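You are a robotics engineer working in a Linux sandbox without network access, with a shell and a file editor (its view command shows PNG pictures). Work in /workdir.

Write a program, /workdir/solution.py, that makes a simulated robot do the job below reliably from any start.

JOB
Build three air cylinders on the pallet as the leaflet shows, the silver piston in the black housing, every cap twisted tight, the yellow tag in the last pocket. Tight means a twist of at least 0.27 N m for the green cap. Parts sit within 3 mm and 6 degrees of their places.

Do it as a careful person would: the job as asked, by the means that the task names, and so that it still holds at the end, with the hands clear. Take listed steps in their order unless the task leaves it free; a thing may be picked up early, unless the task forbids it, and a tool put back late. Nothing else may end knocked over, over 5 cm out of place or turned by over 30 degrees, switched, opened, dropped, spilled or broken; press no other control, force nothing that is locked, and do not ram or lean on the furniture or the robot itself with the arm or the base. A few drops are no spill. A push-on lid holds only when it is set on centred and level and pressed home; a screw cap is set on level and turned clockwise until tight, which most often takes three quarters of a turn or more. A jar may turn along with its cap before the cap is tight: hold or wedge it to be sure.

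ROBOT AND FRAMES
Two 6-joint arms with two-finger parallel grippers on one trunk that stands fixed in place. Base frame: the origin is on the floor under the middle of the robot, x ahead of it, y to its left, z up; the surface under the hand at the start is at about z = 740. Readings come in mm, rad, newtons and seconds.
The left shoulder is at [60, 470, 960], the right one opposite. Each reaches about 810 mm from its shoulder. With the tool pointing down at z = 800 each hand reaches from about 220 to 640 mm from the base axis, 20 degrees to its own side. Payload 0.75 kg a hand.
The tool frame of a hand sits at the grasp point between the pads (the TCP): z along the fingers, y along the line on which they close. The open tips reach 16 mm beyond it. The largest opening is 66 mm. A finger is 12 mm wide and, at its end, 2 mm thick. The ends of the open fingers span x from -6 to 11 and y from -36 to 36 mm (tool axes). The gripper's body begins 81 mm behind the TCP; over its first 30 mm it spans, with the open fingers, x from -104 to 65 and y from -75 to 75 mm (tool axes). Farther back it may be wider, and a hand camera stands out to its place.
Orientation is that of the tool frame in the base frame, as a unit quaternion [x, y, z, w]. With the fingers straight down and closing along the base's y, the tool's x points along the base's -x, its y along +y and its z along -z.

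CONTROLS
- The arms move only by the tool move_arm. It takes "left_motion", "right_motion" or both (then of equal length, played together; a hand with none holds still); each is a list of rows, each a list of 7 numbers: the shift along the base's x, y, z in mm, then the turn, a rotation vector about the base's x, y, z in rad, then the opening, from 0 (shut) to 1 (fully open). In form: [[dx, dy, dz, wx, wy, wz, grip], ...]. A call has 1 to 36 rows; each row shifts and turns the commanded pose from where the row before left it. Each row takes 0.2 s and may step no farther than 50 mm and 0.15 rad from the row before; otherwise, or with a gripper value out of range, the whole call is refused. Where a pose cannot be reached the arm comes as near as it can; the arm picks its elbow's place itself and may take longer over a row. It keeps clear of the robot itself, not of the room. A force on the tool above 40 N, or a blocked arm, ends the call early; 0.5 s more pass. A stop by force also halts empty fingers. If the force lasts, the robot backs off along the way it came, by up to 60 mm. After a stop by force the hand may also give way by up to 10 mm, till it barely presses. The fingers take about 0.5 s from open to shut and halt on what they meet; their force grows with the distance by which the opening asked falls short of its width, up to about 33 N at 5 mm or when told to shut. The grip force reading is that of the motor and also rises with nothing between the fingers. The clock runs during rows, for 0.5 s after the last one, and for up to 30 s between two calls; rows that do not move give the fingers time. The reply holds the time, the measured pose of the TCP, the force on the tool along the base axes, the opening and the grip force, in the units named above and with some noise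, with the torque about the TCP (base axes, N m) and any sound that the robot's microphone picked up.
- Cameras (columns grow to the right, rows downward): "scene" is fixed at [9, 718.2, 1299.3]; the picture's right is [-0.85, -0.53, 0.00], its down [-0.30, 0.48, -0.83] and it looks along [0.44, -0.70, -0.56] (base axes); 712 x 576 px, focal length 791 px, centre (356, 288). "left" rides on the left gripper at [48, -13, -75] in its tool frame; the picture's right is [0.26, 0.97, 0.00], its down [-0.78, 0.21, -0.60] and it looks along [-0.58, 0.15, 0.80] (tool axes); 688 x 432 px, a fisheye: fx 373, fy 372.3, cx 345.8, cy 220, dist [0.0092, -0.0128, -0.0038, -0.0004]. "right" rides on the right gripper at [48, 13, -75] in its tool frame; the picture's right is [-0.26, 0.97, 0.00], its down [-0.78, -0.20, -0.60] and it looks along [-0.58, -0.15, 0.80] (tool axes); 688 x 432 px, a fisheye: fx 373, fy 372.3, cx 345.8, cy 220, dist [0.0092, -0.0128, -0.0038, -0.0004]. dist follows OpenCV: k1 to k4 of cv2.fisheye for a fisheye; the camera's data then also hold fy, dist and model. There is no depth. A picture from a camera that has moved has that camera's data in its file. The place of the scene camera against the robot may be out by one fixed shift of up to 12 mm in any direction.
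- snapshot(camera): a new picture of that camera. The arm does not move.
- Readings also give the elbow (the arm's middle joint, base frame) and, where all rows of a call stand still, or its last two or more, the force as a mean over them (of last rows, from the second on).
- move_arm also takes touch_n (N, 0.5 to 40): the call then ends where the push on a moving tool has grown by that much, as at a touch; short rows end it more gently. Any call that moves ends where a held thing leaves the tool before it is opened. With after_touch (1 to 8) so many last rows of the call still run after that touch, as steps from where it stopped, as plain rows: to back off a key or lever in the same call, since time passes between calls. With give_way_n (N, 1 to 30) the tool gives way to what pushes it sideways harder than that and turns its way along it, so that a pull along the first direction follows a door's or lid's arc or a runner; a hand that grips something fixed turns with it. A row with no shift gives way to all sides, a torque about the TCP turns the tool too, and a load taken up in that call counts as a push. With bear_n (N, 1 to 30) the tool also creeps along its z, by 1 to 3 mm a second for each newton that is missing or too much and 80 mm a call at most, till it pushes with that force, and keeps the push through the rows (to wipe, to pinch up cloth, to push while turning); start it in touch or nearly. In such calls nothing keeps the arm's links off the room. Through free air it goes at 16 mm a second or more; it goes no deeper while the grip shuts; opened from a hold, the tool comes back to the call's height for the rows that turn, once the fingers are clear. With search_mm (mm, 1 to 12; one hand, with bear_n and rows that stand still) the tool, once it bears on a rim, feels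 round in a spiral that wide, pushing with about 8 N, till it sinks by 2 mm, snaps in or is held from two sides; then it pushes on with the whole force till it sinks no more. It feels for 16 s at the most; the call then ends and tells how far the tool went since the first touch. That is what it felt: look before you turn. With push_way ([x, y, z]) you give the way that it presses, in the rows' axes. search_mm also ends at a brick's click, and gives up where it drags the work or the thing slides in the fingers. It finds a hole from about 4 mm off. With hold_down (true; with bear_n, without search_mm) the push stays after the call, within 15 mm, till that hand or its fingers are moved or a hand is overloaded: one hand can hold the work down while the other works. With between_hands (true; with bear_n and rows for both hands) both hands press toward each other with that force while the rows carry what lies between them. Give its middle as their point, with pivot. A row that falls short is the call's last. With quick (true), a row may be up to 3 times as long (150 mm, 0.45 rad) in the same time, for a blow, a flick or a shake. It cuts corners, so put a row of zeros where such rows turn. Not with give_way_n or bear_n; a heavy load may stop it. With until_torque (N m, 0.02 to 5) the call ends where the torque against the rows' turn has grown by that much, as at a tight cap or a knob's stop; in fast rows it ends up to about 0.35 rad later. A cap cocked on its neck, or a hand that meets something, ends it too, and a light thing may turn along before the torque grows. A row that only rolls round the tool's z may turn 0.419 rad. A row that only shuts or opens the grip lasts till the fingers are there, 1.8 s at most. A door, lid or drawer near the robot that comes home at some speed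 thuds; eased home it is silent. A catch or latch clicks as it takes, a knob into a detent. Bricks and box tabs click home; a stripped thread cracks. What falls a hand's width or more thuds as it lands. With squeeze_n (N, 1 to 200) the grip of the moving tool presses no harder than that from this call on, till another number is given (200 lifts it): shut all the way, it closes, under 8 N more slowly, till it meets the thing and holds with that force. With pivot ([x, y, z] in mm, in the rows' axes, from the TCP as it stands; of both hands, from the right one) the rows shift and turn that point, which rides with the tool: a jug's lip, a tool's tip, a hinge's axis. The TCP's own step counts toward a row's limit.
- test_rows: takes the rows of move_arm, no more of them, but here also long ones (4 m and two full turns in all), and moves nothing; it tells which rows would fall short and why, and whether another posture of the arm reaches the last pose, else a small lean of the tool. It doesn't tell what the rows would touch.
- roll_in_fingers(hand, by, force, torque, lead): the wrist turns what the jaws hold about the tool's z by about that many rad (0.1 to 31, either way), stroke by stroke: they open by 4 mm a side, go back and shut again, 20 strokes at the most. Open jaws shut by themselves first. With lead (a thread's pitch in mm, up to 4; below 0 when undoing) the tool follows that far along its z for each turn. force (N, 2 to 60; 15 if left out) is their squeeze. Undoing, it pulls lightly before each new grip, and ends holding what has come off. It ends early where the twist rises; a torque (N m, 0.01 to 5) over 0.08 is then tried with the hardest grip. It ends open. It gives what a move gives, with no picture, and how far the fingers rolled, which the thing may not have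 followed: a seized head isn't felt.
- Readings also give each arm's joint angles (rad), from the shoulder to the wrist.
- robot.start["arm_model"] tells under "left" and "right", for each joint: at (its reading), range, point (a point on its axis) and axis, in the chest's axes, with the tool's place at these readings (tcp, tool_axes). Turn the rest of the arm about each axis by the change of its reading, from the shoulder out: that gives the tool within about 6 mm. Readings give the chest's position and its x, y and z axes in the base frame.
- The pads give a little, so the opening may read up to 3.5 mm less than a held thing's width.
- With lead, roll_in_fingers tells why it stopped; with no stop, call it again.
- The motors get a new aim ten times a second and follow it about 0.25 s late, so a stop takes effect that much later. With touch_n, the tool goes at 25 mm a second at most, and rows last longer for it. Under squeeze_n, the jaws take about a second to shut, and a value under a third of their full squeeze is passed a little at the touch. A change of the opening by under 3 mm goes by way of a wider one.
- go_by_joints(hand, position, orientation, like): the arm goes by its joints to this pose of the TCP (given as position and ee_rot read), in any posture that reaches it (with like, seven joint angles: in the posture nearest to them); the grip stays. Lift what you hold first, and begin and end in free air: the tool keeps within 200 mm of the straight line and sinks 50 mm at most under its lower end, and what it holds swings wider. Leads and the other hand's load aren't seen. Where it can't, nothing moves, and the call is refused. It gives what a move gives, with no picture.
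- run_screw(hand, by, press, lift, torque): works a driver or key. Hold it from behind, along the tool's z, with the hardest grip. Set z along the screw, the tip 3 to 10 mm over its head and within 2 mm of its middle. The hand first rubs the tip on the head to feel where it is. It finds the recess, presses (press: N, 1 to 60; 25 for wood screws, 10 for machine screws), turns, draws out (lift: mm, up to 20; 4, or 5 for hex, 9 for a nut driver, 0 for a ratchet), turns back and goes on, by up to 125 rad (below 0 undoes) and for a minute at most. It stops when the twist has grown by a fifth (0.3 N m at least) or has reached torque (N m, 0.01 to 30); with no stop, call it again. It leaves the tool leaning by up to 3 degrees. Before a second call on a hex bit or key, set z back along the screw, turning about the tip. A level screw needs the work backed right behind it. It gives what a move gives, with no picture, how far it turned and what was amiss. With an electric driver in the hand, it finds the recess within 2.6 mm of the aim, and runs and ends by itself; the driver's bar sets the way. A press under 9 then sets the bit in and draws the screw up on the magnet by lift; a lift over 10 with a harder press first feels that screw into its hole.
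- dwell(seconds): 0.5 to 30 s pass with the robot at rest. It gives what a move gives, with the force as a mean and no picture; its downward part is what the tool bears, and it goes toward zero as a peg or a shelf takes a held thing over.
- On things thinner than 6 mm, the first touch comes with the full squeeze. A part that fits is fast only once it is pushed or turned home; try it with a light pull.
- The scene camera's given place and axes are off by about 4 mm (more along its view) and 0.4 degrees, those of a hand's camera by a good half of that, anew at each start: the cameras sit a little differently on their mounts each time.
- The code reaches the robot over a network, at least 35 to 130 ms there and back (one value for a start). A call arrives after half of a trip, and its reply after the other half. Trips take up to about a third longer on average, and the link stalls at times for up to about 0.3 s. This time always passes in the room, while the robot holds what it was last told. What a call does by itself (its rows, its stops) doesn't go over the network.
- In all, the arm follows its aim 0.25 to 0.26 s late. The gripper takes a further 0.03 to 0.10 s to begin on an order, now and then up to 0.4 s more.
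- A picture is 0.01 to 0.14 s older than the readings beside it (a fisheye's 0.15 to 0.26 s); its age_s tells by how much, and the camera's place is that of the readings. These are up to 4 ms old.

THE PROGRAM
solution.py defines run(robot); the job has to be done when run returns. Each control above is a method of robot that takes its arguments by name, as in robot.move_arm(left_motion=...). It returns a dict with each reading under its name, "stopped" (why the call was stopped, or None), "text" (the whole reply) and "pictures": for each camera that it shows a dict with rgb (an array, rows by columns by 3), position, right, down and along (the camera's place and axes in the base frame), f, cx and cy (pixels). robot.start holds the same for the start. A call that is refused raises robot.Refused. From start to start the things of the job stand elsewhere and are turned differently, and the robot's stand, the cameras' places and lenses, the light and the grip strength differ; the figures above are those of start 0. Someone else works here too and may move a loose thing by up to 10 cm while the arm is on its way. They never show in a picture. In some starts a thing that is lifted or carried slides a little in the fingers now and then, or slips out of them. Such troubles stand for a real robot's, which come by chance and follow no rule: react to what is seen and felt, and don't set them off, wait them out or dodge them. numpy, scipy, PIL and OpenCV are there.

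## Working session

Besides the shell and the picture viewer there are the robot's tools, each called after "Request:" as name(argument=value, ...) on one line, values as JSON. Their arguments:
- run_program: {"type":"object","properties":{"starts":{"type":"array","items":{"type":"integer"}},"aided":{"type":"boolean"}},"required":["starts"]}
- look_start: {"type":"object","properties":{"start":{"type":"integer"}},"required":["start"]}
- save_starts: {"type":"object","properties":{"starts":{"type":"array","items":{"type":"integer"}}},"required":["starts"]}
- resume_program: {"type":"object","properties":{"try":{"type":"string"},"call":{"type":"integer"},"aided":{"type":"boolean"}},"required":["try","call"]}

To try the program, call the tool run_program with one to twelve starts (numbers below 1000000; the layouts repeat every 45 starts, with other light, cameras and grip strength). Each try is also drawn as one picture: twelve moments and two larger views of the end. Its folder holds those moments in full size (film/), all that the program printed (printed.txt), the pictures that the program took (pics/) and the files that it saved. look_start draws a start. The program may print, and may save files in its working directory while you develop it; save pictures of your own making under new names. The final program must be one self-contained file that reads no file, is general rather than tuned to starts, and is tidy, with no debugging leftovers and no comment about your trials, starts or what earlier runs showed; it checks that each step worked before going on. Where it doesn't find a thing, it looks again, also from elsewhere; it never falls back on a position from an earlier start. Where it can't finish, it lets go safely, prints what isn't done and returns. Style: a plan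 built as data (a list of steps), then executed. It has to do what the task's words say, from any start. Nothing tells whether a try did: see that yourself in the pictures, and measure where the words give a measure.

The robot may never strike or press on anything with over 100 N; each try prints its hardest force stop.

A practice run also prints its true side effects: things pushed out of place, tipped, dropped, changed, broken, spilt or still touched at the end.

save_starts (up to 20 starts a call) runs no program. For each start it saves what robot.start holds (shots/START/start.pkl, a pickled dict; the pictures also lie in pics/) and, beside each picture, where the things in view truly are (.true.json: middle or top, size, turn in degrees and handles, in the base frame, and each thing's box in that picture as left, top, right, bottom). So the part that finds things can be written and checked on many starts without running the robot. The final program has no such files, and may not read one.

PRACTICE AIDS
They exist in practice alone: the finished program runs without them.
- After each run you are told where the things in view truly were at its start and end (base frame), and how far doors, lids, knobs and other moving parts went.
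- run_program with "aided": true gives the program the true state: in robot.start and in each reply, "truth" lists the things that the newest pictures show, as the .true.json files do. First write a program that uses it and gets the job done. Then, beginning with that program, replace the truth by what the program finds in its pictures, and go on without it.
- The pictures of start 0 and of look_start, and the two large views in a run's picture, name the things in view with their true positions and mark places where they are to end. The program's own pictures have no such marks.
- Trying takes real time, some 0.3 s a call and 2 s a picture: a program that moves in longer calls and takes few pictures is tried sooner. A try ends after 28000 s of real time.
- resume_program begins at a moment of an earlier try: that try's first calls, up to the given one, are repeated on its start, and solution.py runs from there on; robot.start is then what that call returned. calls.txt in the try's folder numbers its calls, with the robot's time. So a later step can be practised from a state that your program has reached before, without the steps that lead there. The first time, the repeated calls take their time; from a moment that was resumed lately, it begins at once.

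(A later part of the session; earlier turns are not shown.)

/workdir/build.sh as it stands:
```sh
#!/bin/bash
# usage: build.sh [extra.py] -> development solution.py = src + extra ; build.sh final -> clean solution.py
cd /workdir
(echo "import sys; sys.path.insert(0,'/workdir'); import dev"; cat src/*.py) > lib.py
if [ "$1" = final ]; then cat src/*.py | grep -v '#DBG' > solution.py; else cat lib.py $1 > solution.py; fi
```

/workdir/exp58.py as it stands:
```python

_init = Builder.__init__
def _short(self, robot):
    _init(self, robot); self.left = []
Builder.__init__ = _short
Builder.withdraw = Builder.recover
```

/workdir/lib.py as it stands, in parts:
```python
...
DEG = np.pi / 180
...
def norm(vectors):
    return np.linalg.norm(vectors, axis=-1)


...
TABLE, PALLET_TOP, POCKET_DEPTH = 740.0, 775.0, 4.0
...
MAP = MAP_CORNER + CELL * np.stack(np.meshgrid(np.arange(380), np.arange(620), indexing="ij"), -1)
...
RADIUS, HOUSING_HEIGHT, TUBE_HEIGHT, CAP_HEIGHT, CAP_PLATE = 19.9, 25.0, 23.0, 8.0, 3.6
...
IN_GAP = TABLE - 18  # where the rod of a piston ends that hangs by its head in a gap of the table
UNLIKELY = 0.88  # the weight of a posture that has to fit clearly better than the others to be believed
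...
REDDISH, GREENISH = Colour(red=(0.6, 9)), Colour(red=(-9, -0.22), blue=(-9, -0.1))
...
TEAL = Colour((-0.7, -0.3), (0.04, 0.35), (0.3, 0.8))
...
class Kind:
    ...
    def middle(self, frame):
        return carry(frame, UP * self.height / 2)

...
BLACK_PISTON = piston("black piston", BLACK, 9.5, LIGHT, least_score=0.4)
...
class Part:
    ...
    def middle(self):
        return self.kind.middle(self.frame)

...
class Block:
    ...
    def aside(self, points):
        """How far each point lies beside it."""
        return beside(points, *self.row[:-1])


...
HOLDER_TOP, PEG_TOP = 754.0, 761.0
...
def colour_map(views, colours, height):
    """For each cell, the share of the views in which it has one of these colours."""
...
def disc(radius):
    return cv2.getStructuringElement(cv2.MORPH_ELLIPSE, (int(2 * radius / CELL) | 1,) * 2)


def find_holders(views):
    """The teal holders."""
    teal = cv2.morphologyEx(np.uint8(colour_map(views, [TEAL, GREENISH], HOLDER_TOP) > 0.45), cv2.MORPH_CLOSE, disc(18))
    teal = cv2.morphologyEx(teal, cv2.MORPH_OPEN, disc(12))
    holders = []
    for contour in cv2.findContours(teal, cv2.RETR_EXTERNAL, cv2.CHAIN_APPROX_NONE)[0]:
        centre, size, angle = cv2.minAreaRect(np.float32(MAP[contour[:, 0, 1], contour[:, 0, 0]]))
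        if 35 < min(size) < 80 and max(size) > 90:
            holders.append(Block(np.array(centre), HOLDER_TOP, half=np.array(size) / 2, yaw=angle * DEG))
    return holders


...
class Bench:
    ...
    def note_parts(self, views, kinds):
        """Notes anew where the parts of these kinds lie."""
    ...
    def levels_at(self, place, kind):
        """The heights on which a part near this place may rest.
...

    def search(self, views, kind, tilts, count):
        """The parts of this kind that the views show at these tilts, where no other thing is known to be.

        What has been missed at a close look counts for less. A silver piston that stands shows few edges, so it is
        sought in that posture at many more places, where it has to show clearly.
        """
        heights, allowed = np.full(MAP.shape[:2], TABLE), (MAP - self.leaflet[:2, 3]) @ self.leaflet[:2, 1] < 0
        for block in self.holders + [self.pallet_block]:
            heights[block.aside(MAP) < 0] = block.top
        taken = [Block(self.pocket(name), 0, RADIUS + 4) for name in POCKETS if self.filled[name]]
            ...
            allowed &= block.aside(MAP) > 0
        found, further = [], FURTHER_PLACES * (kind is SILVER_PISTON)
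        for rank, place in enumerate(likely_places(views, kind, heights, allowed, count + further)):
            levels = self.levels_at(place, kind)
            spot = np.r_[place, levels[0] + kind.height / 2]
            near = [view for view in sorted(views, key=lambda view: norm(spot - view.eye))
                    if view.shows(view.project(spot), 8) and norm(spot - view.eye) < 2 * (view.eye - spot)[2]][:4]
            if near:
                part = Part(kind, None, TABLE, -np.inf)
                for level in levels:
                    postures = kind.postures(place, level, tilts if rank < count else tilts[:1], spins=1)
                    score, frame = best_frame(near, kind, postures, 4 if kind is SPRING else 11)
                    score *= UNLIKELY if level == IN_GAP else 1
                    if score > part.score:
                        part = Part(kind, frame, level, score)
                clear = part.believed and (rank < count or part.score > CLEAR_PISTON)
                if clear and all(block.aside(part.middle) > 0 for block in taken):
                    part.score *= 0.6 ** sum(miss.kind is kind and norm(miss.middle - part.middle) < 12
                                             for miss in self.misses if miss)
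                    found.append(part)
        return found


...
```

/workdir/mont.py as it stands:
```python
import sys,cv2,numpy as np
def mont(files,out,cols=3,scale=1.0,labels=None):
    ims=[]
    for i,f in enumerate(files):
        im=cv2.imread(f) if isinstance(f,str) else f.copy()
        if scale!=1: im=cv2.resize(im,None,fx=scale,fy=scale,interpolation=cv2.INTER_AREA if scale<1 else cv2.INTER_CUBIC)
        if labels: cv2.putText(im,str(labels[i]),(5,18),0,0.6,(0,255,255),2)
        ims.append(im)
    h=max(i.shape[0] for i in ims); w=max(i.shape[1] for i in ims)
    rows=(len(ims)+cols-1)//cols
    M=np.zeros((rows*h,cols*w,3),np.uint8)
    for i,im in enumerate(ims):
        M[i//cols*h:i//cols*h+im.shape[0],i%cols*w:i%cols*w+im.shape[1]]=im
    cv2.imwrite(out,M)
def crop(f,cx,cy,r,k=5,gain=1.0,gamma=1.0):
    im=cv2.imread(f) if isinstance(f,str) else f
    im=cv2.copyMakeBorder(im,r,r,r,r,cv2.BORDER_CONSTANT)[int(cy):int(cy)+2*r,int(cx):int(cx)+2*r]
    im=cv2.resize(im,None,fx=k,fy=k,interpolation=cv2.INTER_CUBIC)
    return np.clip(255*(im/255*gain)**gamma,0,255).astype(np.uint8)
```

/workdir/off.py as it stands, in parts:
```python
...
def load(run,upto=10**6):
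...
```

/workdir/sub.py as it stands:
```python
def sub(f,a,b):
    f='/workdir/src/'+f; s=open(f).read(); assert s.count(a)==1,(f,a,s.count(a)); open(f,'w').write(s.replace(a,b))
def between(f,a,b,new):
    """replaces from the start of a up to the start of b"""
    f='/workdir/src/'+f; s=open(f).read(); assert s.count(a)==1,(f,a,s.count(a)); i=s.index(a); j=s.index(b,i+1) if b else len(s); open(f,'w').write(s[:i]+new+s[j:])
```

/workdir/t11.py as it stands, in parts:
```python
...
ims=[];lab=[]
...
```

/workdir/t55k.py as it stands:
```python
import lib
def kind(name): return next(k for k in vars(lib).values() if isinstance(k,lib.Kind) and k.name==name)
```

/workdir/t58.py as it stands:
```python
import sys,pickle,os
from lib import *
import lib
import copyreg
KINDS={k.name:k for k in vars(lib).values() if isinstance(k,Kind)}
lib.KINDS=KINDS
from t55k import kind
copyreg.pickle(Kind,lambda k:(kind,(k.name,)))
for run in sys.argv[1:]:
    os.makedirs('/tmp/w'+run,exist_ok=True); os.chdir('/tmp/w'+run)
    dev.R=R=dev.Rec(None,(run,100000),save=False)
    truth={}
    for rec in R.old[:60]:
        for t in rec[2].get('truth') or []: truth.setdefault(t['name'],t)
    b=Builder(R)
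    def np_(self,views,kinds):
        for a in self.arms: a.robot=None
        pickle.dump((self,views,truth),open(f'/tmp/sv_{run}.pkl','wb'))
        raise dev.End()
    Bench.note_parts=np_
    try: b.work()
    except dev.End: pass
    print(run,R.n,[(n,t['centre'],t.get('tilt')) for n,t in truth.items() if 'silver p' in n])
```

```bash
cd /workdir; ls runs/059_start1180 runs/059_start1180/pics | head -30; ls runs/059_start1180/pics | wc -l; cut -c1-150 runs/059_start1180/calls.txt | sed -n '150,175p'; cat src/i_planner.py
```

```text
runs/059_start1180:
calls.txt
film
film.png
pics
printed.txt
solution.py

runs/059_start1180/pics:
000_left.json
000_left.png
000_right.json
000_right.png
000_scene.json
000_scene.png
003_right.json
003_right.png
006_right.json
006_right.png
008_right.json
008_right.png
011_right.json
011_right.png
013_right.json
013_right.png
017_left.json
017_left.png
019_left.json
019_left.png
022_left.json
220
150 262.8 s move_arm
151 264.3 s move_arm
152 265.6 s move_arm
153 266.9 s move_arm
154 267.0 s snapshot
155 272.6 s move_arm
156 272.7 s snapshot
157 275.4 s move_arm
158 275.6 s snapshot
159 277.7 s move_arm
160 277.9 s snapshot
161 280.4 s move_arm
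162 280.5 s snapshot
163 283.0 s move_arm
164 283.1 s snapshot
165 285.4 s move_arm
166 285.6 s snapshot
167 288.9 s move_arm
168 291.0 s move_arm
169 291.1 s snapshot
170 293.2 s move_arm
171 293.4 s snapshot
172 295.8 s move_arm
173 296.0 s snapshot
174 298.3 s move_arm
175 298.4 s snapshot


# ---------------------------------------------------------------------------- choosing how to move a part

LEANS, LYING_LEANS = np.arange(-20, 41, 10) * DEG, np.arange(-50, 61, 10) * DEG
STEEP_LEANS, HEADINGS = LYING_LEANS[abs(LYING_LEANS) > 35 * DEG], np.arange(0, 360, 15) * DEG
FINE_LEANS, FINE_HEADINGS = np.arange(-25, 56, 5) * DEG, np.arange(0, 360, 5) * DEG
GAP = 9.0  # by how much the open fingers are wider than the part
HOVER = 8.0  # how far above a part the tips are lined up
DETOUR = 6.0  # the cost of setting a part down on the way
RIM = PALLET_TOP - POCKET_DEPTH + HOUSING_HEIGHT
NUDGE_HEIGHT = RIM + 3.5


def pinch_point(lean):
    """The point of the tips that meets the axis of a standing part: toward their lower corner if they lean."""
    return TIP + [3.5 * np.clip(lean / (30 * DEG), -1, 1), 0, 0]


def tool_at(point, heading, lean):
    axes = tool_axes(heading, lean)
    return pose(point - axes @ pinch_point(lean), axes)


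def lowest_tip(tool):
    return carry(tool, FINGER_BODY[:4])[:, 2].min()


def backed_off(tool, distance=30.0):
    """The pose drawn back along the fingers by this distance at least, and till they are above all parts."""
    return tool @ pose([0, 0, -max(distance, (LOOKOUT_HEIGHT - lowest_tip(tool)) / -tool[2, 2])])


@dataclass
class Grasp:
    """A pose of a hand round a part. Its cost is at least that of the arm's posture, and more for want of room."""
    bench: Bench
    blocks: np.ndarray
    arm: Arm
    tool: np.ndarray
    width: float
    entry: float = 0.0  # how far the tips come down beside the part
    extra: float = 0.0

    @property
    def lean(self):
        return heading_and_lean(self.tool)[1]

    def least(self):
        strain = self.arm.strain(self.tool)
        if strain > 25:
            return np.inf
        failures = sum(self.resembles(other) for other in self.bench.failures)
        return strain + self.extra + (self.lean / (28 * DEG)) ** 2 + 4 * failures

    def resembles(self, other):
        twist = twist_between(self.tool, other.tool)
        return other.arm is self.arm and norm(twist[:3]) < 25 and norm(twist[3:]) < 25 * DEG

    def drift(self):
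        """Where the hand is, as seen from this pose, when the tips pass the part's top on their way down."""
        return self.arm.hover(self.tool, self.entry)[:3, 3] - self.tool[:3, 3]

    @property
    def opening(self):
        return min(self.width + GAP + 2 * abs(self.drift @ self.tool[:3, 1]), MAX_OPENING)

    def cost(self):
        shares = (1, 1 + HOVER / self.entry) if self.entry else ()
        tools = [self.tool] + [shifted(self.tool, share * self.drift) for share in shares]
        if self.tool[0, 2] > 0.1:
            tools += stretch(self.tool, backed_off(self.tool), 40)
        room = min(self.bench.clearance(self.arm, tool, self.opening, self.blocks) for tool in tools)
        return self.least + (max(7 - room, 0) / 2) ** 2 + 30 * max(0.5 - room, 0) if room > -6 else np.inf


@dataclass
class Move:
    """A part is taken, and put into its pocket or, if there is a spot, down on the table."""
    pick: Grasp = None
    put: Grasp = None
    spot: np.ndarray = None
    extra: float = 0.0

    @property
    def least(self):
        return self.pick.least + self.put.least + self.extra if self.pick else np.inf

    @property
    def cost(self):
        return self.pick.cost + self.put.cost + self.extra if self.pick else np.inf


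def cheapest(options):
    best = Move()
    for option in sorted(options, key=lambda option: option.least):
        if option.least >= best.cost:
            break
        if option.cost < best.cost:
            best = option
    return best


def possible(grasps):
    """Those of the grasps that can be made, the easiest first."""
    return sorted((grasp for grasp in grasps if grasp.least < np.inf and grasp.cost < np.inf),
                  key=lambda grasp: grasp.cost)


class Planner:
    """Finds the easiest next move on a part's way to its pocket."""

    def __init__(self, bench, part, pocket):
        self.bench, self.part, self.pocket, self.kind = bench, part, pocket, part.kind
        self.inertia = 1.0
        self.blocks = bench.blocks(but=[part, pocket] if part.level > PALLET_TOP else [part])
        foot = bench.pocket(pocket) + UP * (self.kind.seat + self.kind.drop)
        self.in_pocket = self.standing_grasps(foot, 0, bench.blocks(but=[part, pocket]))

    def standing_grasps(self, foot, entry, blocks, leans=LEANS, headings=HEADINGS):
        """For each arm and lean, the grasps at all headings."""
        point = foot + UP * (self.kind.height - self.kind.grip_depth)
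        return [[Grasp(self.bench, blocks, arm, tool_at(point, heading, lean), self.kind.width, entry)
                 for heading in headings] for arm in self.bench.arms for lean in leans]

    def lying_grasps(self, frame, level, leans, grips):
        """The grasps on the part as it lies or stands upside down, with the tips on its bed or well round it."""
        along, upturned = np.arctan2(frame[1, 2], frame[0, 2]), tilt_of(frame) > UPTURNED - 30 * DEG
        top = frame[2, 3] + self.kind.depth_under(-frame[:3, :3])
        for (height, width, askew), heading, lean in itertools.product(
                grips, HEADINGS if upturned else (along, along + np.pi), leans):
            axes = tool_axes(heading + askew, lean)
            tool = pose(carry(frame, UP * height) - axes @ (pinch_point(lean) if upturned else TIP), axes)
            if not upturned:
                tool = shifted(tool, axes[:, 2] * min((lowest_tip(tool) - level - 0.5) / np.cos(lean), 9))
            for arm in self.bench.arms:
                ill_seen = hides_rod(self.kind, frame, (tool @ arm.mount)[:3, 3])
                yield Grasp(self.bench, self.blocks, arm, tool, width, top - lowest_tip(tool), 5.0 * ill_seen)

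    @staticmethod
    def pairings(picks, puts, turns=range(len(HEADINGS))):
        """The picks and puts by the same arm at the same lean, their headings one of these steps apart."""
        return [Move(pick, put_row[(k + step) % len(put_row)]) for pick_row, put_row in zip(picks, puts)
                for k, pick in enumerate(pick_row) if pick.least < np.inf for step in turns]

    def from_present_posture(self, picks):
        """The picks, each dearer by how far the hand has to turn for it."""
        turns = ((pick, norm(pick.tool[:3, :3] - pick.arm.read[:3, :3]).max()) for pick in picks)
        return [replace(pick, extra=pick.extra + self.inertia * min(1.0, swing / (30 * DEG))) for pick, swing in turns]

    def spots(self):
        """Free spots on the table, each with the grasps there and the cost of going on from it."""
        spots = self.bench.free_spots(self.part)
        tables = [self.standing_grasps(spot, self.kind.grip_depth, self.blocks) for spot in spots]
        return sorted(((spot, table, DETOUR + cheapest(self.pairings(table, self.in_pocket)).cost)
                       for spot, table in zip(spots, tables)), key=lambda row: row[2])

    def next_move(self, direct=True, detours=True):
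        """The fingers close square to the axis of a part that stands askew, and a cap is turned to meet its gaps."""
        if not self.part.upright:
            return self.move_lying() if detours else Move()
        picks = self.standing_grasps(self.part.frame[:3, 3], self.kind.grip_depth, self.blocks)
        picks = [[replace(pick, extra=pick.extra + 400 * (pick.tool[:3, 1] @ self.part.frame[:3, 2]) ** 2)
                  for pick in self.from_present_posture(row)] for row in picks]
        turns = range(len(HEADINGS))
        if self.kind is CAP:
            first = round((self.bench.gaps(self.pocket) - yaw_of(self.part.frame)) / HEADINGS[1])
            turns = range(first, first + len(HEADINGS), len(HEADINGS) // 3)
        moves = [cheapest(self.pairings(picks, self.in_pocket, turns) if direct else [])]
        if detours and moves[0].cost > DETOUR + 3 and self.kind is not CYLINDER:
            moves += [replace(cheapest(self.pairings(picks, table)), spot=spot, extra=onward)
                      for spot, table, onward in self.spots]
            if cheapest(moves).cost > DETOUR + 10:
                picks = sum(self.standing_grasps(self.part.frame[:3, 3], self.kind.grip_depth, self.blocks,
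                                                 FINE_LEANS, FINE_HEADINGS), [])
                for pick in possible(self.from_present_posture(picks))[:4]:
                    moves += [move for move, _ in self.set_downs(pick, pick.lean, 0)]
        return cheapest(moves)

    def set_downs(self, pick, lean, extra, count=5):
        """The moves that set the part down at the best spots with this lean, each with the part's frame there."""
        held = inverse(pick.tool) @ self.part.frame
        for (spot, _, onward), heading in itertools.product(self.spots[:count], HEADINGS[::2]):
            frame = self.kind.resting(tool_axes(heading, lean) @ held[:3, :3], spot, TABLE)
            put = Grasp(self.bench, self.blocks, pick.arm, frame @ inverse(held), pick.width)
            if lowest_tip(put.tool) > TABLE - 1:
                yield Move(pick, put, spot, onward + extra), frame

    def crosswise(self, before):
        """The easiest grasp, low round the part on its housing, that closes across this earlier one."""
        foot = np.r_[self.bench.pocket(self.pocket)[:2], NUDGE_HEIGHT + self.kind.grip_depth - self.kind.height]
        grasps = sum(self.standing_grasps(foot, 0, self.blocks), [])
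        best = cheapest(replace(grasp, extra=12 * (grasp.tool[:3, 1] @ before.tool[:3, 1]) ** 2) for grasp in grasps)
        return best if best.cost < np.inf else before

    def way_out(self, load):
        """The easiest move that sets down the part, which this load holds, as it now sits in the fingers."""
        self.part.frame = load.frame
        pick = Grasp(self.bench, self.blocks, load.arm, load.arm.tool, load.width)
        leans = [pick.lean] + [lean for lean in FINE_LEANS if abs(lean - pick.lean) < self.kind.rights_itself]
        moves = [move for lean in leans for move, _ in self.set_downs(pick, lean, (lean - pick.lean) ** 2 * 20)]
        return min(moves, key=lambda move: move.put.cost + min(move.extra, 50), default=Move())

    def short_of_righted(self, lean, pick, frame):
        """How far the part, taken in this frame by this pick, is from its next posture on the way to standing once
        the hand has that lean. Up to 1 it will tip over into that posture."""
        kind = self.kind
        goal = max(tilt for tilt in kind.tilts + kind.fallen if tilt < kind.off_upright(frame) - 25 * DEG)
        reached = kind.off_upright(tool_axes(0, lean) @ pick.tool[:3, :3].T @ frame[:3, :3])
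        return abs(reached - goal) / kind.rights_itself

    def steep_pick(self, frame):
        """The easiest grasp from which the hand can right the part if it lies like this on the table."""
        return cheapest(grasp for grasp in self.lying_grasps(frame, TABLE, STEEP_LEANS, self.kind.lying_grips[:1])
                        if min(self.short_of_righted(lean, grasp, frame) for lean in STEEP_LEANS) < 1)

    def move_lying(self):
        """Rights the part or, where there is no room to take it steeply enough, lays it down elsewhere.

        A piston whose rod hangs over an edge is taken by its head.
        """
        kind = self.kind
        grips = [grip for grip in kind.lying_grips if grip[1] == 2 * kind.radius or not self.part.overhangs]
        picks = possible(self.from_present_posture(
            self.lying_grasps(self.part.frame, self.part.level, LYING_LEANS, grips)))
        moves = []
        for lean in LYING_LEANS:
            shorts = [(pick, self.short_of_righted(lean, pick, self.part.frame))
                      for pick in picks if pick.width == kind.width or not self.part.lying]
            for pick, short in [(pick, short) for pick, short in shorts if short < 1][:6]:
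                moves += [move for move, _ in self.set_downs(pick, lean, 4 * short ** 2)]
        for pick in picks[:3]:
            if cheapest(moves).cost > pick.cost + 3 * DETOUR + 8:
                by_its_ends = abs(pick.tool[:3, 1] @ self.part.frame[:3, 2]) > 0.7
                for move, frame in self.set_downs(pick, 0 if by_its_ends else pick.lean, DETOUR + 9, None):
                    if move.put.cost < np.inf:
                        moves.append(replace(move, extra=move.extra + self.steep_pick(kind.settled(frame, TABLE)).cost))
        return cheapest(moves)
```

View /workdir/runs/059_start1180/film.png

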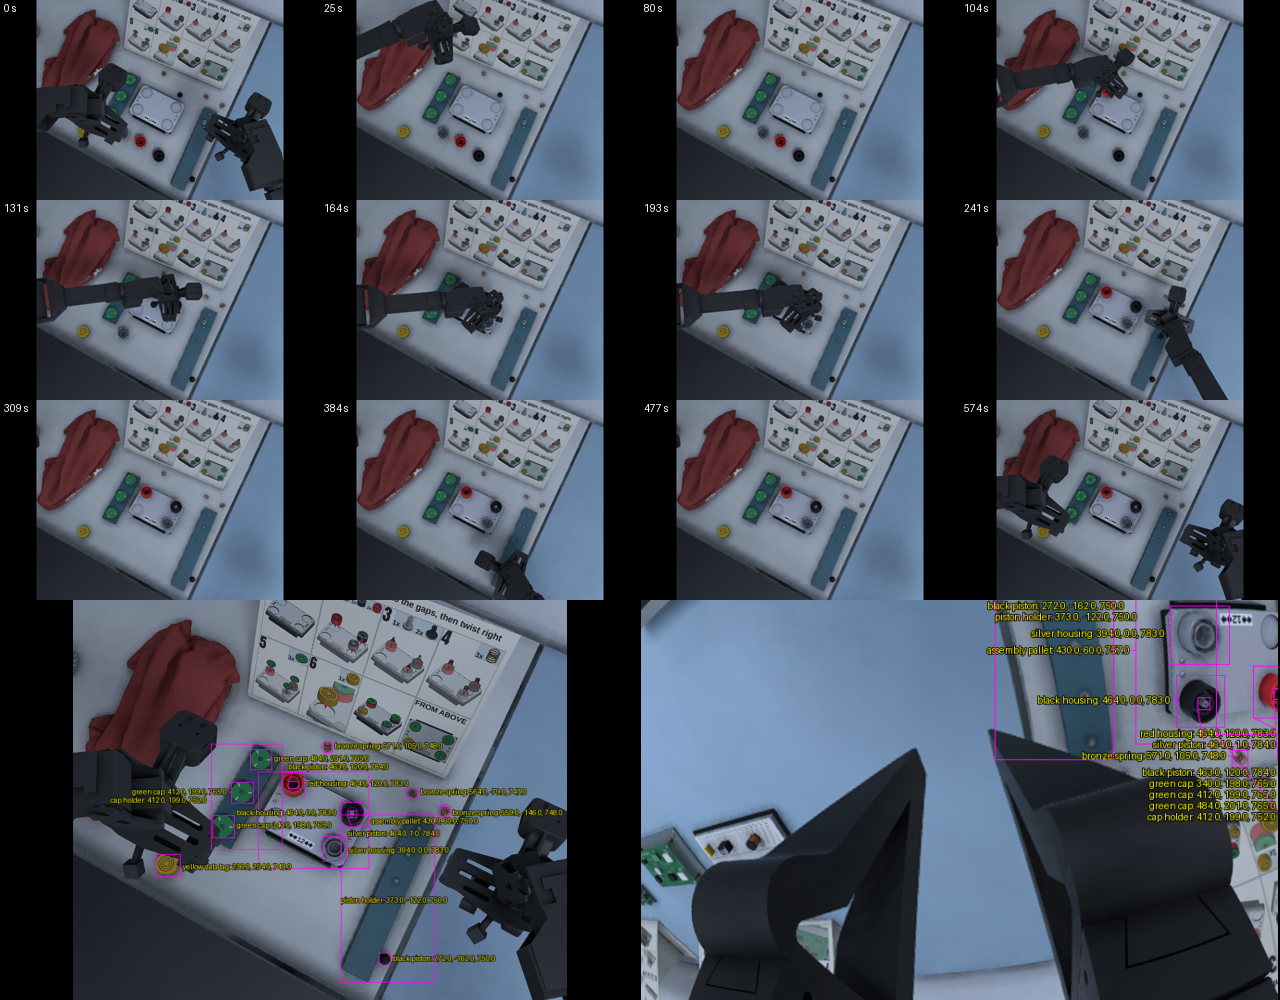

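```bash
cd /workdir && python - <<'EOF'
import glob,json,numpy as np
from mont import mont
fs=[];ls=[]
for f in sorted(glob.glob('runs/059_start1180/pics/*.json')):
    n=int(f.split('/')[-1][:3]); d=json.load(open(f))
    if n>140 and d['position'][2]<960:
        print(n,f[-10:],np.round(d['position']),np.round(d['along'],2)); fs.append(f[:-4]+'png'); ls.append(str(n))
mont(fs[-12:],'v/t59.png',3,0.75,ls[-12:])
EOF
sed -n '/^class View/,/^def /p' src/b_view.py | head -90
```

```text
144 _left.json [406.  43. 906.] [ 0.53  0.75 -0.4 ]
155 _left.json [403.  42. 896.] [ 0.53  0.75 -0.4 ]
158 right.json [ 383. -124.  880.] [ 0.83  0.1  -0.55]
160 right.json [ 401. -122.  848.] [ 0.84  0.11 -0.53]
173 right.json [405. -50. 916.] [ 0.66  0.5  -0.56]
182 right.json [401. -54. 909.] [ 0.66  0.51 -0.55]
185 right.json [ 249. -172.  906.] [ 0.39  0.22 -0.89]
211 right.json [ 245. -157.  906.] [ 0.46 -0.01 -0.89]
213 right.json [ 243. -160.  877.] [ 0.48  0.02 -0.88]
215 right.json [ 323. -203.  894.] [-0.57  0.43 -0.71]
217 right.json [ 327. -202.  863.] [-0.56  0.44 -0.7 ]
254 right.json [ 258. -199.  901.] [ 0.11  0.56 -0.82]
257 right.json [ 266. -193.  877.] [ 0.13  0.44 -0.89]
291 right.json [243. -99. 890.] [ 0.29 -0.68 -0.67]
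315 _left.json [207. -80. 884.] [ 0.56 -0.63 -0.55]
342 right.json [ 292. -127.  900.] [-0.24 -0.56 -0.79]
368 right.json [ 218. -121.  892.] [ 0.58 -0.46 -0.67]
370 right.json [ 221. -115.  860.] [ 0.59 -0.44 -0.68]
class View:
    """A hand's fisheye picture with the pose of its camera, and the pixels that the fingers leave free."""

    def __init__(self, picture):
        rgb = np.asarray(picture["rgb"], np.float32)
        self.rgb = np.asarray(picture["rgb"])  #DBG
        axes = np.array([picture["right"], picture["down"], picture["along"]], float).T
        self.camera = pose(picture["position"], Rotation.from_matrix(axes).as_matrix())
        self.focal = np.array([picture["f"], picture["fy"]])
        self.centre = np.array([picture["cx"], picture["cy"]])
        self.dist = picture["dist"]
        self.free = np.ones(rgb.shape[:2], bool)
        self.screens = []  # blocks that hide what is behind them
        smooth = cv2.GaussianBlur(rgb, (0, 0), 0.7)
        self.colour = smooth / np.percentile(smooth.mean(2), 75)

    @property
    def eye(self):
        return self.camera[:3, 3]

    def slopes(self):
        """The change of colour from column to column and from row to row, against the brightness there."""
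        brightness = norm(self.colour)[..., None] + 0.2
        return [np.float32(np.gradient(self.colour, axis=axis) / brightness) for axis in (1, 0)]

    def project(self, points):
        local = (np.asarray(points, float) - self.eye) @ self.camera[:3, :3]
        radius = norm(local[..., :2]) + 1e-9
        angle = np.minimum(np.arctan2(radius, local[..., 2]), 1.3)
        bent = angle * (1 + angle ** 2 * np.polyval(self.dist[::-1], angle ** 2))
        return local[..., :2] * (bent / radius)[..., None] * self.focal + self.centre

    def shows(self, pixels, border=4):
        rows, columns = self.free.shape
        u, v = np.clip(pixels[..., 0], 0, columns - 1), np.clip(pixels[..., 1], 0, rows - 1)
        inside = (u >= border) & (u < columns - border) & (v >= border) & (v < rows - border)
        return inside & self.free[v.astype(int), u.astype(int)]

    def sees(self, points):
        seen, rays = self.shows(self.project(points)), points - self.eye
        for block in self.screens:
            level = self.eye + rays * ((block.top - self.eye[2]) / np.minimum(rays[:, 2:], -1e-3))
            seen &= (points[:, 2] > block.top - 2) | (block.aside(level) > 0)
        return seen

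    def hide(self, corners, margin=0):
        """Marks the pixels behind the convex body with these corners as hidden."""
        share = np.linspace(0, 1, 7)[:, None, None, None]
        points = (corners[:, None] * share + corners[None] * (1 - share)).reshape(-1, 3)
        hull = cv2.convexHull(np.round(self.project(points)).astype(np.int32))
        hidden = np.zeros(self.free.shape, np.uint8)
        cv2.fillConvexPoly(hidden, hull, 1)
        cv2.polylines(hidden, [hull], True, 1, 2 * margin + 1)
        self.free = self.free & (hidden == 0)

    def drift(self, point, shifts):
        """By how many pixels things near the point move with each of the shifts."""
        return (self.project(point + shifts) - self.project(point))[:, None]

    def pixels_per_mm(self, point):
        return self.focal[0] / norm(point - self.eye)


def sample(image, pixels):
```

View /workdir/v/t59.png

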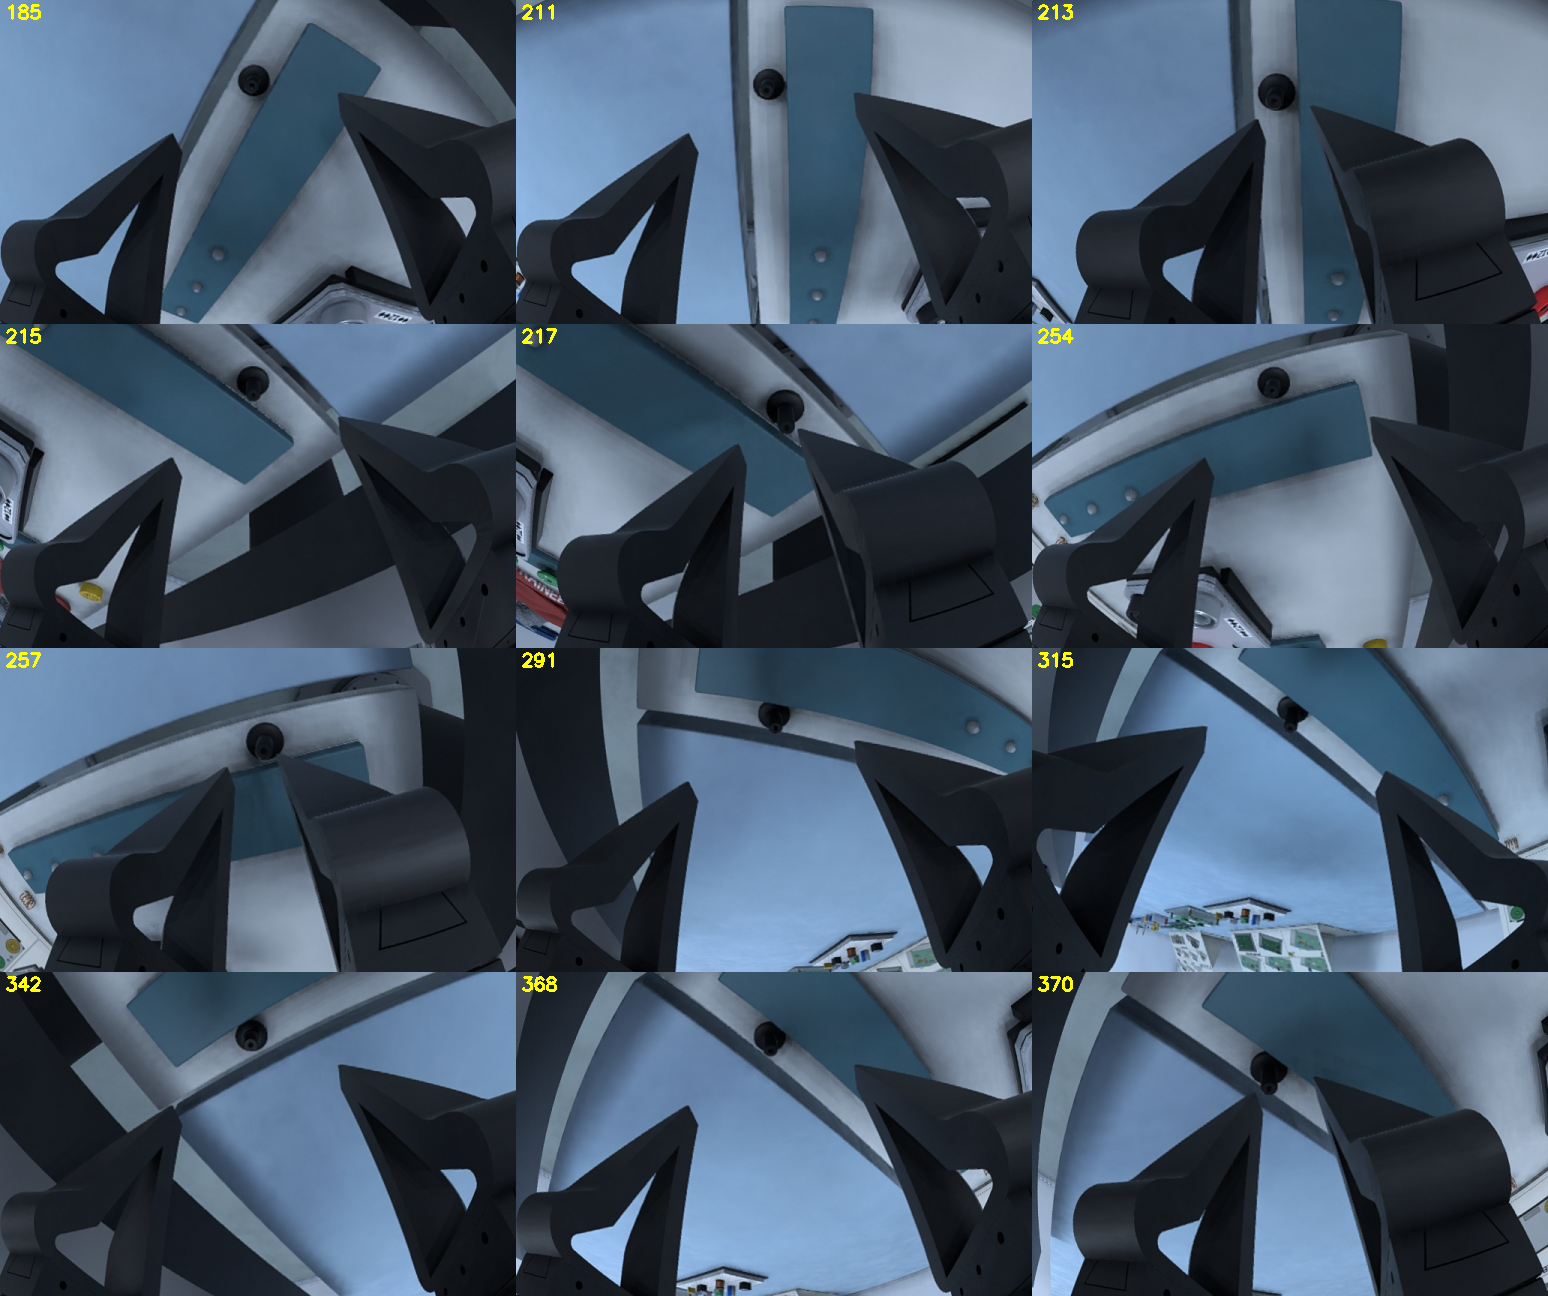

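```bash
cd /workdir && cat > e.py <<'EOF'
from sub import *
sub('h_bench.py', '''                part = Part(kind, None, TABLE, -np.inf)
''', '''                options = []
''')
sub('h_bench.py', '''                    score *= UNLIKELY if level == IN_GAP else 1
                    if score > part.score:
                        part = Part(kind, frame, level, score)
''', '''                    options.append(Part(kind, frame, level, score * (UNLIKELY if level == IN_GAP else 1)))
                part = max(options, key=lambda part: (part.believed, -self.misses_on_level(part), part.score))
''')
sub('h_bench.py', '''    def search(self, views, kind, tilts, count):
''', '''    def misses_on_level(self, part):
        """How often the part was missed here on this level. At an edge, it may stand on the other one."""
        return sum(miss.kind is part.kind and norm((miss.middle - part.middle)[:2]) < RADIUS
                   and max(miss.level, TABLE) == max(part.level, TABLE) for miss in self.misses if miss)

    def search(self, views, kind, tilts, count):
''')
EOF
python e.py && ./build.sh final && cp solution.py final_v6.py && diff final_v5.py solution.py; awk 'length>120' solution.py; python -c "import solution"
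cat > t59.py <<'EOF'
import json,pickle,os
from lib import *
os.chdir('/tmp')
for n in (160,213,217,257,370):
    d=json.load(open(f'/workdir/runs/059_start1180/pics/{n}_right.json'))
    C=np.array([d['right'],d['down'],d['along']]).T; M=np.array([[-0.26,0.97,0],[-0.78,-0.2,-0.6],[-0.58,-0.15,0.8]]).T
    R=C@np.linalg.inv(M); print(n,'tip',d['position']+R@(np.array([2,0,16])-[48,13,-75]))
b,views,truth=pickle.load(open('/tmp/sv_058_start1135.pkl','rb'))
b.note_parts(views,[])
place=np.array([272.,-158]); print(b.levels_at(place,BLACK_PISTON))
b.levels_at=lambda p,k:[TABLE,HOLDER_TOP]
for k in range(3):
    ps=[p for p in b.search(views,BLACK_PISTON,(0,),7) if norm(p.middle[:2]-place)<20]
    print([(p.middle,p.level,round(p.score,2)) for p in ps]); b.misses.append(ps[0])
EOF
timeout 40 python t59.py
```

```text
1593a1594,1598
>     def misses_on_level(self, part):
>         """How often the part was missed here on this level. At an edge, it may stand on the other one."""
>         return sum(miss.kind is part.kind and norm((miss.middle - part.middle)[:2]) < RADIUS
>                    and max(miss.level, TABLE) == max(part.level, TABLE) for miss in self.misses if miss)
> 
1616c1621
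<                 part = Part(kind, None, TABLE, -np.inf)
---
>                 options = []
1620,1622c1625,1626
<                     score *= UNLIKELY if level == IN_GAP else 1
<                     if score > part.score:
<                         part = Part(kind, frame, level, score)
---
>                     options.append(Part(kind, frame, level, score * (UNLIKELY if level == IN_GAP else 1)))
>                 part = max(options, key=lambda part: (part.believed, -self.misses_on_level(part), part.score))
160 tip [ 477.4  -112.08  779.9 ]
213 tip [ 277.24 -159.82  780.13]
217 tip [ 279.99 -163.15  779.83]
257 tip [ 277.97 -162.58  779.8 ]
370 tip [ 272.3  -153.53  779.13]
[740.0]
[(array([ 273.38, -158.62,  750.5 ]), 740.0, np.float32(0.76))]
[(array([ 273.38, -158.62,  750.5 ]), 740.0, np.float64(0.45))]
[(array([ 273.38, -158.62,  750.5 ]), 740.0, np.float64(0.27))]
```

```bash
cd /workdir && ./build.sh exp58.py && cat > t60.py <<'EOF'
import pickle,os,sys
from lib import *
os.chdir('/tmp'); ims=[]
for run in ('060_start1180','058_start1135'):
    b,views,truth=pickle.load(open(f'/tmp/sv_{run}.pkl','rb'))
    print([(h.centre,h.half,h.yaw/DEG) for h in b.holders])
    m=colour_map(views,[TEAL,GREENISH],HOLDER_TOP); im=np.dstack([np.uint8(255*m)]*3)
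    for h in b.holders: im[abs(h.aside(MAP))<1]=(0,0,255)
    ims.append(cv2.resize(im,None,fx=.5,fy=.5,interpolation=cv2.INTER_AREA))
    place=np.array([273.,-160]); print(b.levels_at(place,BLACK_PISTON),[h.aside(place) for h in b.holders])
cv2.imwrite('/workdir/v/t60.png',np.vstack(ims) if ims[0].shape[1]>ims[0].shape[0] else np.hstack(ims))
EOF
```

```text
(no output)
```

Request:
run_program(starts=[1180], aided=true)

```text
start 1180: the program ran to its end; ended at 47 s after 31 calls; force stops 0; side effects: none; picture: runs/060_start1180/film.png
truly, at the start (base frame, mm): assembly pallet middle [430.0, 60.0, 757.0], turned -90.0 degrees; red housing middle [301.0, 56.0, 752.0], turned -77.0 degrees; black piston middle [272.0, -162.0, 750.0], turned -167.0 degrees; bronze spring middle [564.0, -79.0, 747.0], turned -7.0 degrees; black housing middle [287.0, -23.0, 752.0], turned 118.0 degrees; silver piston middle [469.0, -112.0, 764.0], turned 19.0 degrees; bronze spring middle [559.0, -146.0, 748.0], turned 47.0 degrees; silver housing middle [297.0, 124.0, 752.0], turned 37.0 degrees; black piston middle [525.0, 12.0, 750.0], turned -127.0 degrees; bronze spring middle [571.0, 105.0, 748.0], turned -84.0 degrees; yellow data tag middle [236.0, 254.0, 749.0], turned -80.0 degrees; green cap middle [340.0, 198.0, 765.0], turned -89.0 degrees; green cap middle [412.0, 199.0, 765.0], turned -89.0 degrees; green cap middle [484.0, 201.0, 765.0], turned -89.0 degrees; piston holder middle [373.0, -122.0, 750.0], turned -88.0 degrees; cap holder middle [412.0, 199.0, 752.0], turned -89.0 degrees
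truly, at the end (base frame, mm): assembly pallet middle [430.0, 60.0, 757.0], turned -90.0 degrees; red housing middle [301.0, 56.0, 752.0], turned -77.0 degrees; black piston middle [272.0, -162.0, 750.0], turned -167.0 degrees; bronze spring middle [564.0, -79.0, 747.0], turned -7.0 degrees; black housing middle [287.0, -23.0, 752.0], turned 118.0 degrees; silver piston middle [469.0, -112.0, 764.0], turned 19.0 degrees; bronze spring middle [559.0, -146.0, 748.0], turned 47.0 degrees; silver housing middle [297.0, 124.0, 752.0], turned 37.0 degrees; black piston middle [525.0, 12.0, 750.0], turned -127.0 degrees; bronze spring middle [571.0, 105.0, 748.0], turned -84.0 degrees; yellow data tag middle [236.0, 254.0, 749.0], turned -80.0 degrees; green cap middle [340.0, 198.0, 765.0], turned -89.0 degrees; green cap middle [412.0, 199.0, 765.0], turned -89.0 degrees; green cap middle [484.0, 201.0, 765.0], turned -89.0 degrees; piston holder middle [373.0, -122.0, 750.0], turned -88.0 degrees; cap holder middle [412.0, 199.0, 752.0], turned -89.0 degrees
```

```bash
cd /workdir && cp final_v5.py solution.py; grep -A14 loose runs/060_start1180/log.txt | head -16; python t58.py 060_start1180 && python t60.py
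```

```text
loose 
  black housing [287.46 -21.54 752.5 ] tilt 0 0.82 
  green cap [411.42 201.84 765.  ] tilt 0 0.89 
  green cap [339.64 200.55 765.  ] tilt 0 0.88 
  green cap [483.13 204.04 765.  ] tilt 0 0.86 
  red housing [300.81  57.58 752.5 ] tilt 0 0.85 
  silver housing [296.44 124.85 752.5 ] tilt 0 0.72 
  yellow tag [234.9 255.6 749. ] tilt 0 0.72 
  black piston [524.47  15.59 750.5 ] tilt 0 0.86 
  black piston [ 270.91 -159.96  764.5 ] tilt 0 0.42 
  silver piston [ 470.3  -108.88  764.5 ] tilt 0 0.60 
  spring [ 559.94 -140.56  748.5 ] tilt 0 0.54 
  spring [571.5  109.05 748.5 ] tilt 0 0.40 
  spring [564.   -74.48 747.5 ] tilt 90 0.11
done call 31 sim 47 real 84
060_start1180 31 [('silver piston', [469.0, -112.0, 764.0], 0)]
[(array([409.5 , 200.82]), array([100.91,  30.28]), 1.2730300426483154), (array([ 373.26, -128.98]), array([149.47,  35.82]), 2.5791473388671875)]
[740.0, 754.0] [np.float64(330.30645426639774), np.float64(-9.34187088221373)]
[(array([410.2 , 200.19]), array([101.55,  29.48]), 1.2188751697540283), (array([ 372.48, -117.7 ]), array([149.19,  27.16]), 2.2906100749969482)]
[740.0] [np.float64(330.5491309107391), np.float64(11.131128706056437)]
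```

View /workdir/v/t60.png

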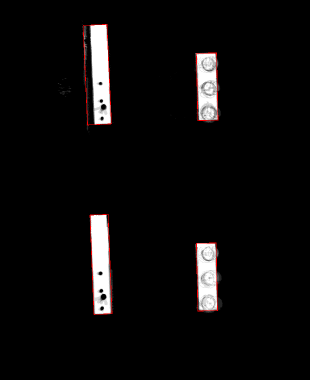

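```bash
cd /workdir && cp src_bak59/h_bench.py src/h_bench.py && cat > e.py <<'EOF'
from sub import *
sub('g_survey.py', '''    """The teal holders."""
    teal = cv2.morphologyEx(np.uint8(colour_map(views, [TEAL, GREENISH], HOLDER_TOP) > 0.45), cv2.MORPH_CLOSE, disc(18))
    teal = cv2.morphologyEx(teal, cv2.MORPH_OPEN, disc(12))
''', '''    """The teal holders. One that seems too wide is measured without the thin lines of that colour beside it."""
    cells = np.uint8(colour_map(views, [TEAL, GREENISH], HOLDER_TOP) > 0.45)
    teal = cv2.morphologyEx(cv2.morphologyEx(cells, cv2.MORPH_CLOSE, disc(18)), cv2.MORPH_OPEN, disc(12))
    solid = cv2.morphologyEx(cells, cv2.MORPH_OPEN, disc(4))
''')
sub('g_survey.py', '''        if 35 < min(size) < 80 and max(size) > 90:
''', '''        core = solid * cv2.drawContours(np.zeros(cells.shape, np.uint8), [contour], 0, 1, cv2.FILLED) > 0
        if 64 < min(size) < 80 and core.sum() > cv2.contourArea(contour) / 2:
            centre, size, angle = cv2.minAreaRect(np.float32(MAP[core]))
        if 35 < min(size) < 80 and max(size) > 90:
''')
EOF
python e.py && ./build.sh final && cp solution.py final_v6.py && diff final_v5.py solution.py | wc -l; awk 'length>120' solution.py; grep -c "dev\.\|DBG" solution.py; python - <<'EOF'
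import pickle,os,glob
from lib import *
os.chdir('/tmp')
for f in sorted(glob.glob('/tmp/sv_*.pkl')):
    b,views,truth=pickle.load(open(f,'rb')); old=[h.half for h in b.holders]; b.holders=find_holders(views)
    print(f,old,[h.half for h in b.holders])
b.note_parts(views,[]); print([(p.middle,round(p.score,2)) for p in b.search(views,BLACK_PISTON,(0,),7)])
EOF
```

```text
13
0
/tmp/sv_058_start1045.pkl [array([101.72,  29.71]), array([149.05,  26.03])] [array([101.72,  29.71]), array([149.05,  26.03])]
/tmp/sv_058_start1047.pkl [array([100.62,  30.59]), array([ 24.75, 148.5 ])] [array([100.62,  30.59]), array([ 24.75, 148.5 ])]
/tmp/sv_058_start1090.pkl [array([101.5 ,  29.55]), array([148.71,  25.63])] [array([101.5 ,  29.55]), array([148.71,  25.63])]
/tmp/sv_058_start1135.pkl [array([101.55,  29.48]), array([149.19,  27.16])] [array([101.55,  29.48]), array([149.19,  27.16])]
/tmp/sv_060_start1180.pkl [array([100.91,  30.28]), array([149.47,  35.82])] [array([100.91,  30.28]), array([149.47,  25.44])]
[(array([293.35, -20.69, 750.5 ]), np.float32(0.59)), (array([ 273.39, -158.61,  750.5 ]), np.float32(0.76)), (array([524.47,  15.59, 750.5 ]), np.float32(0.86))]
```

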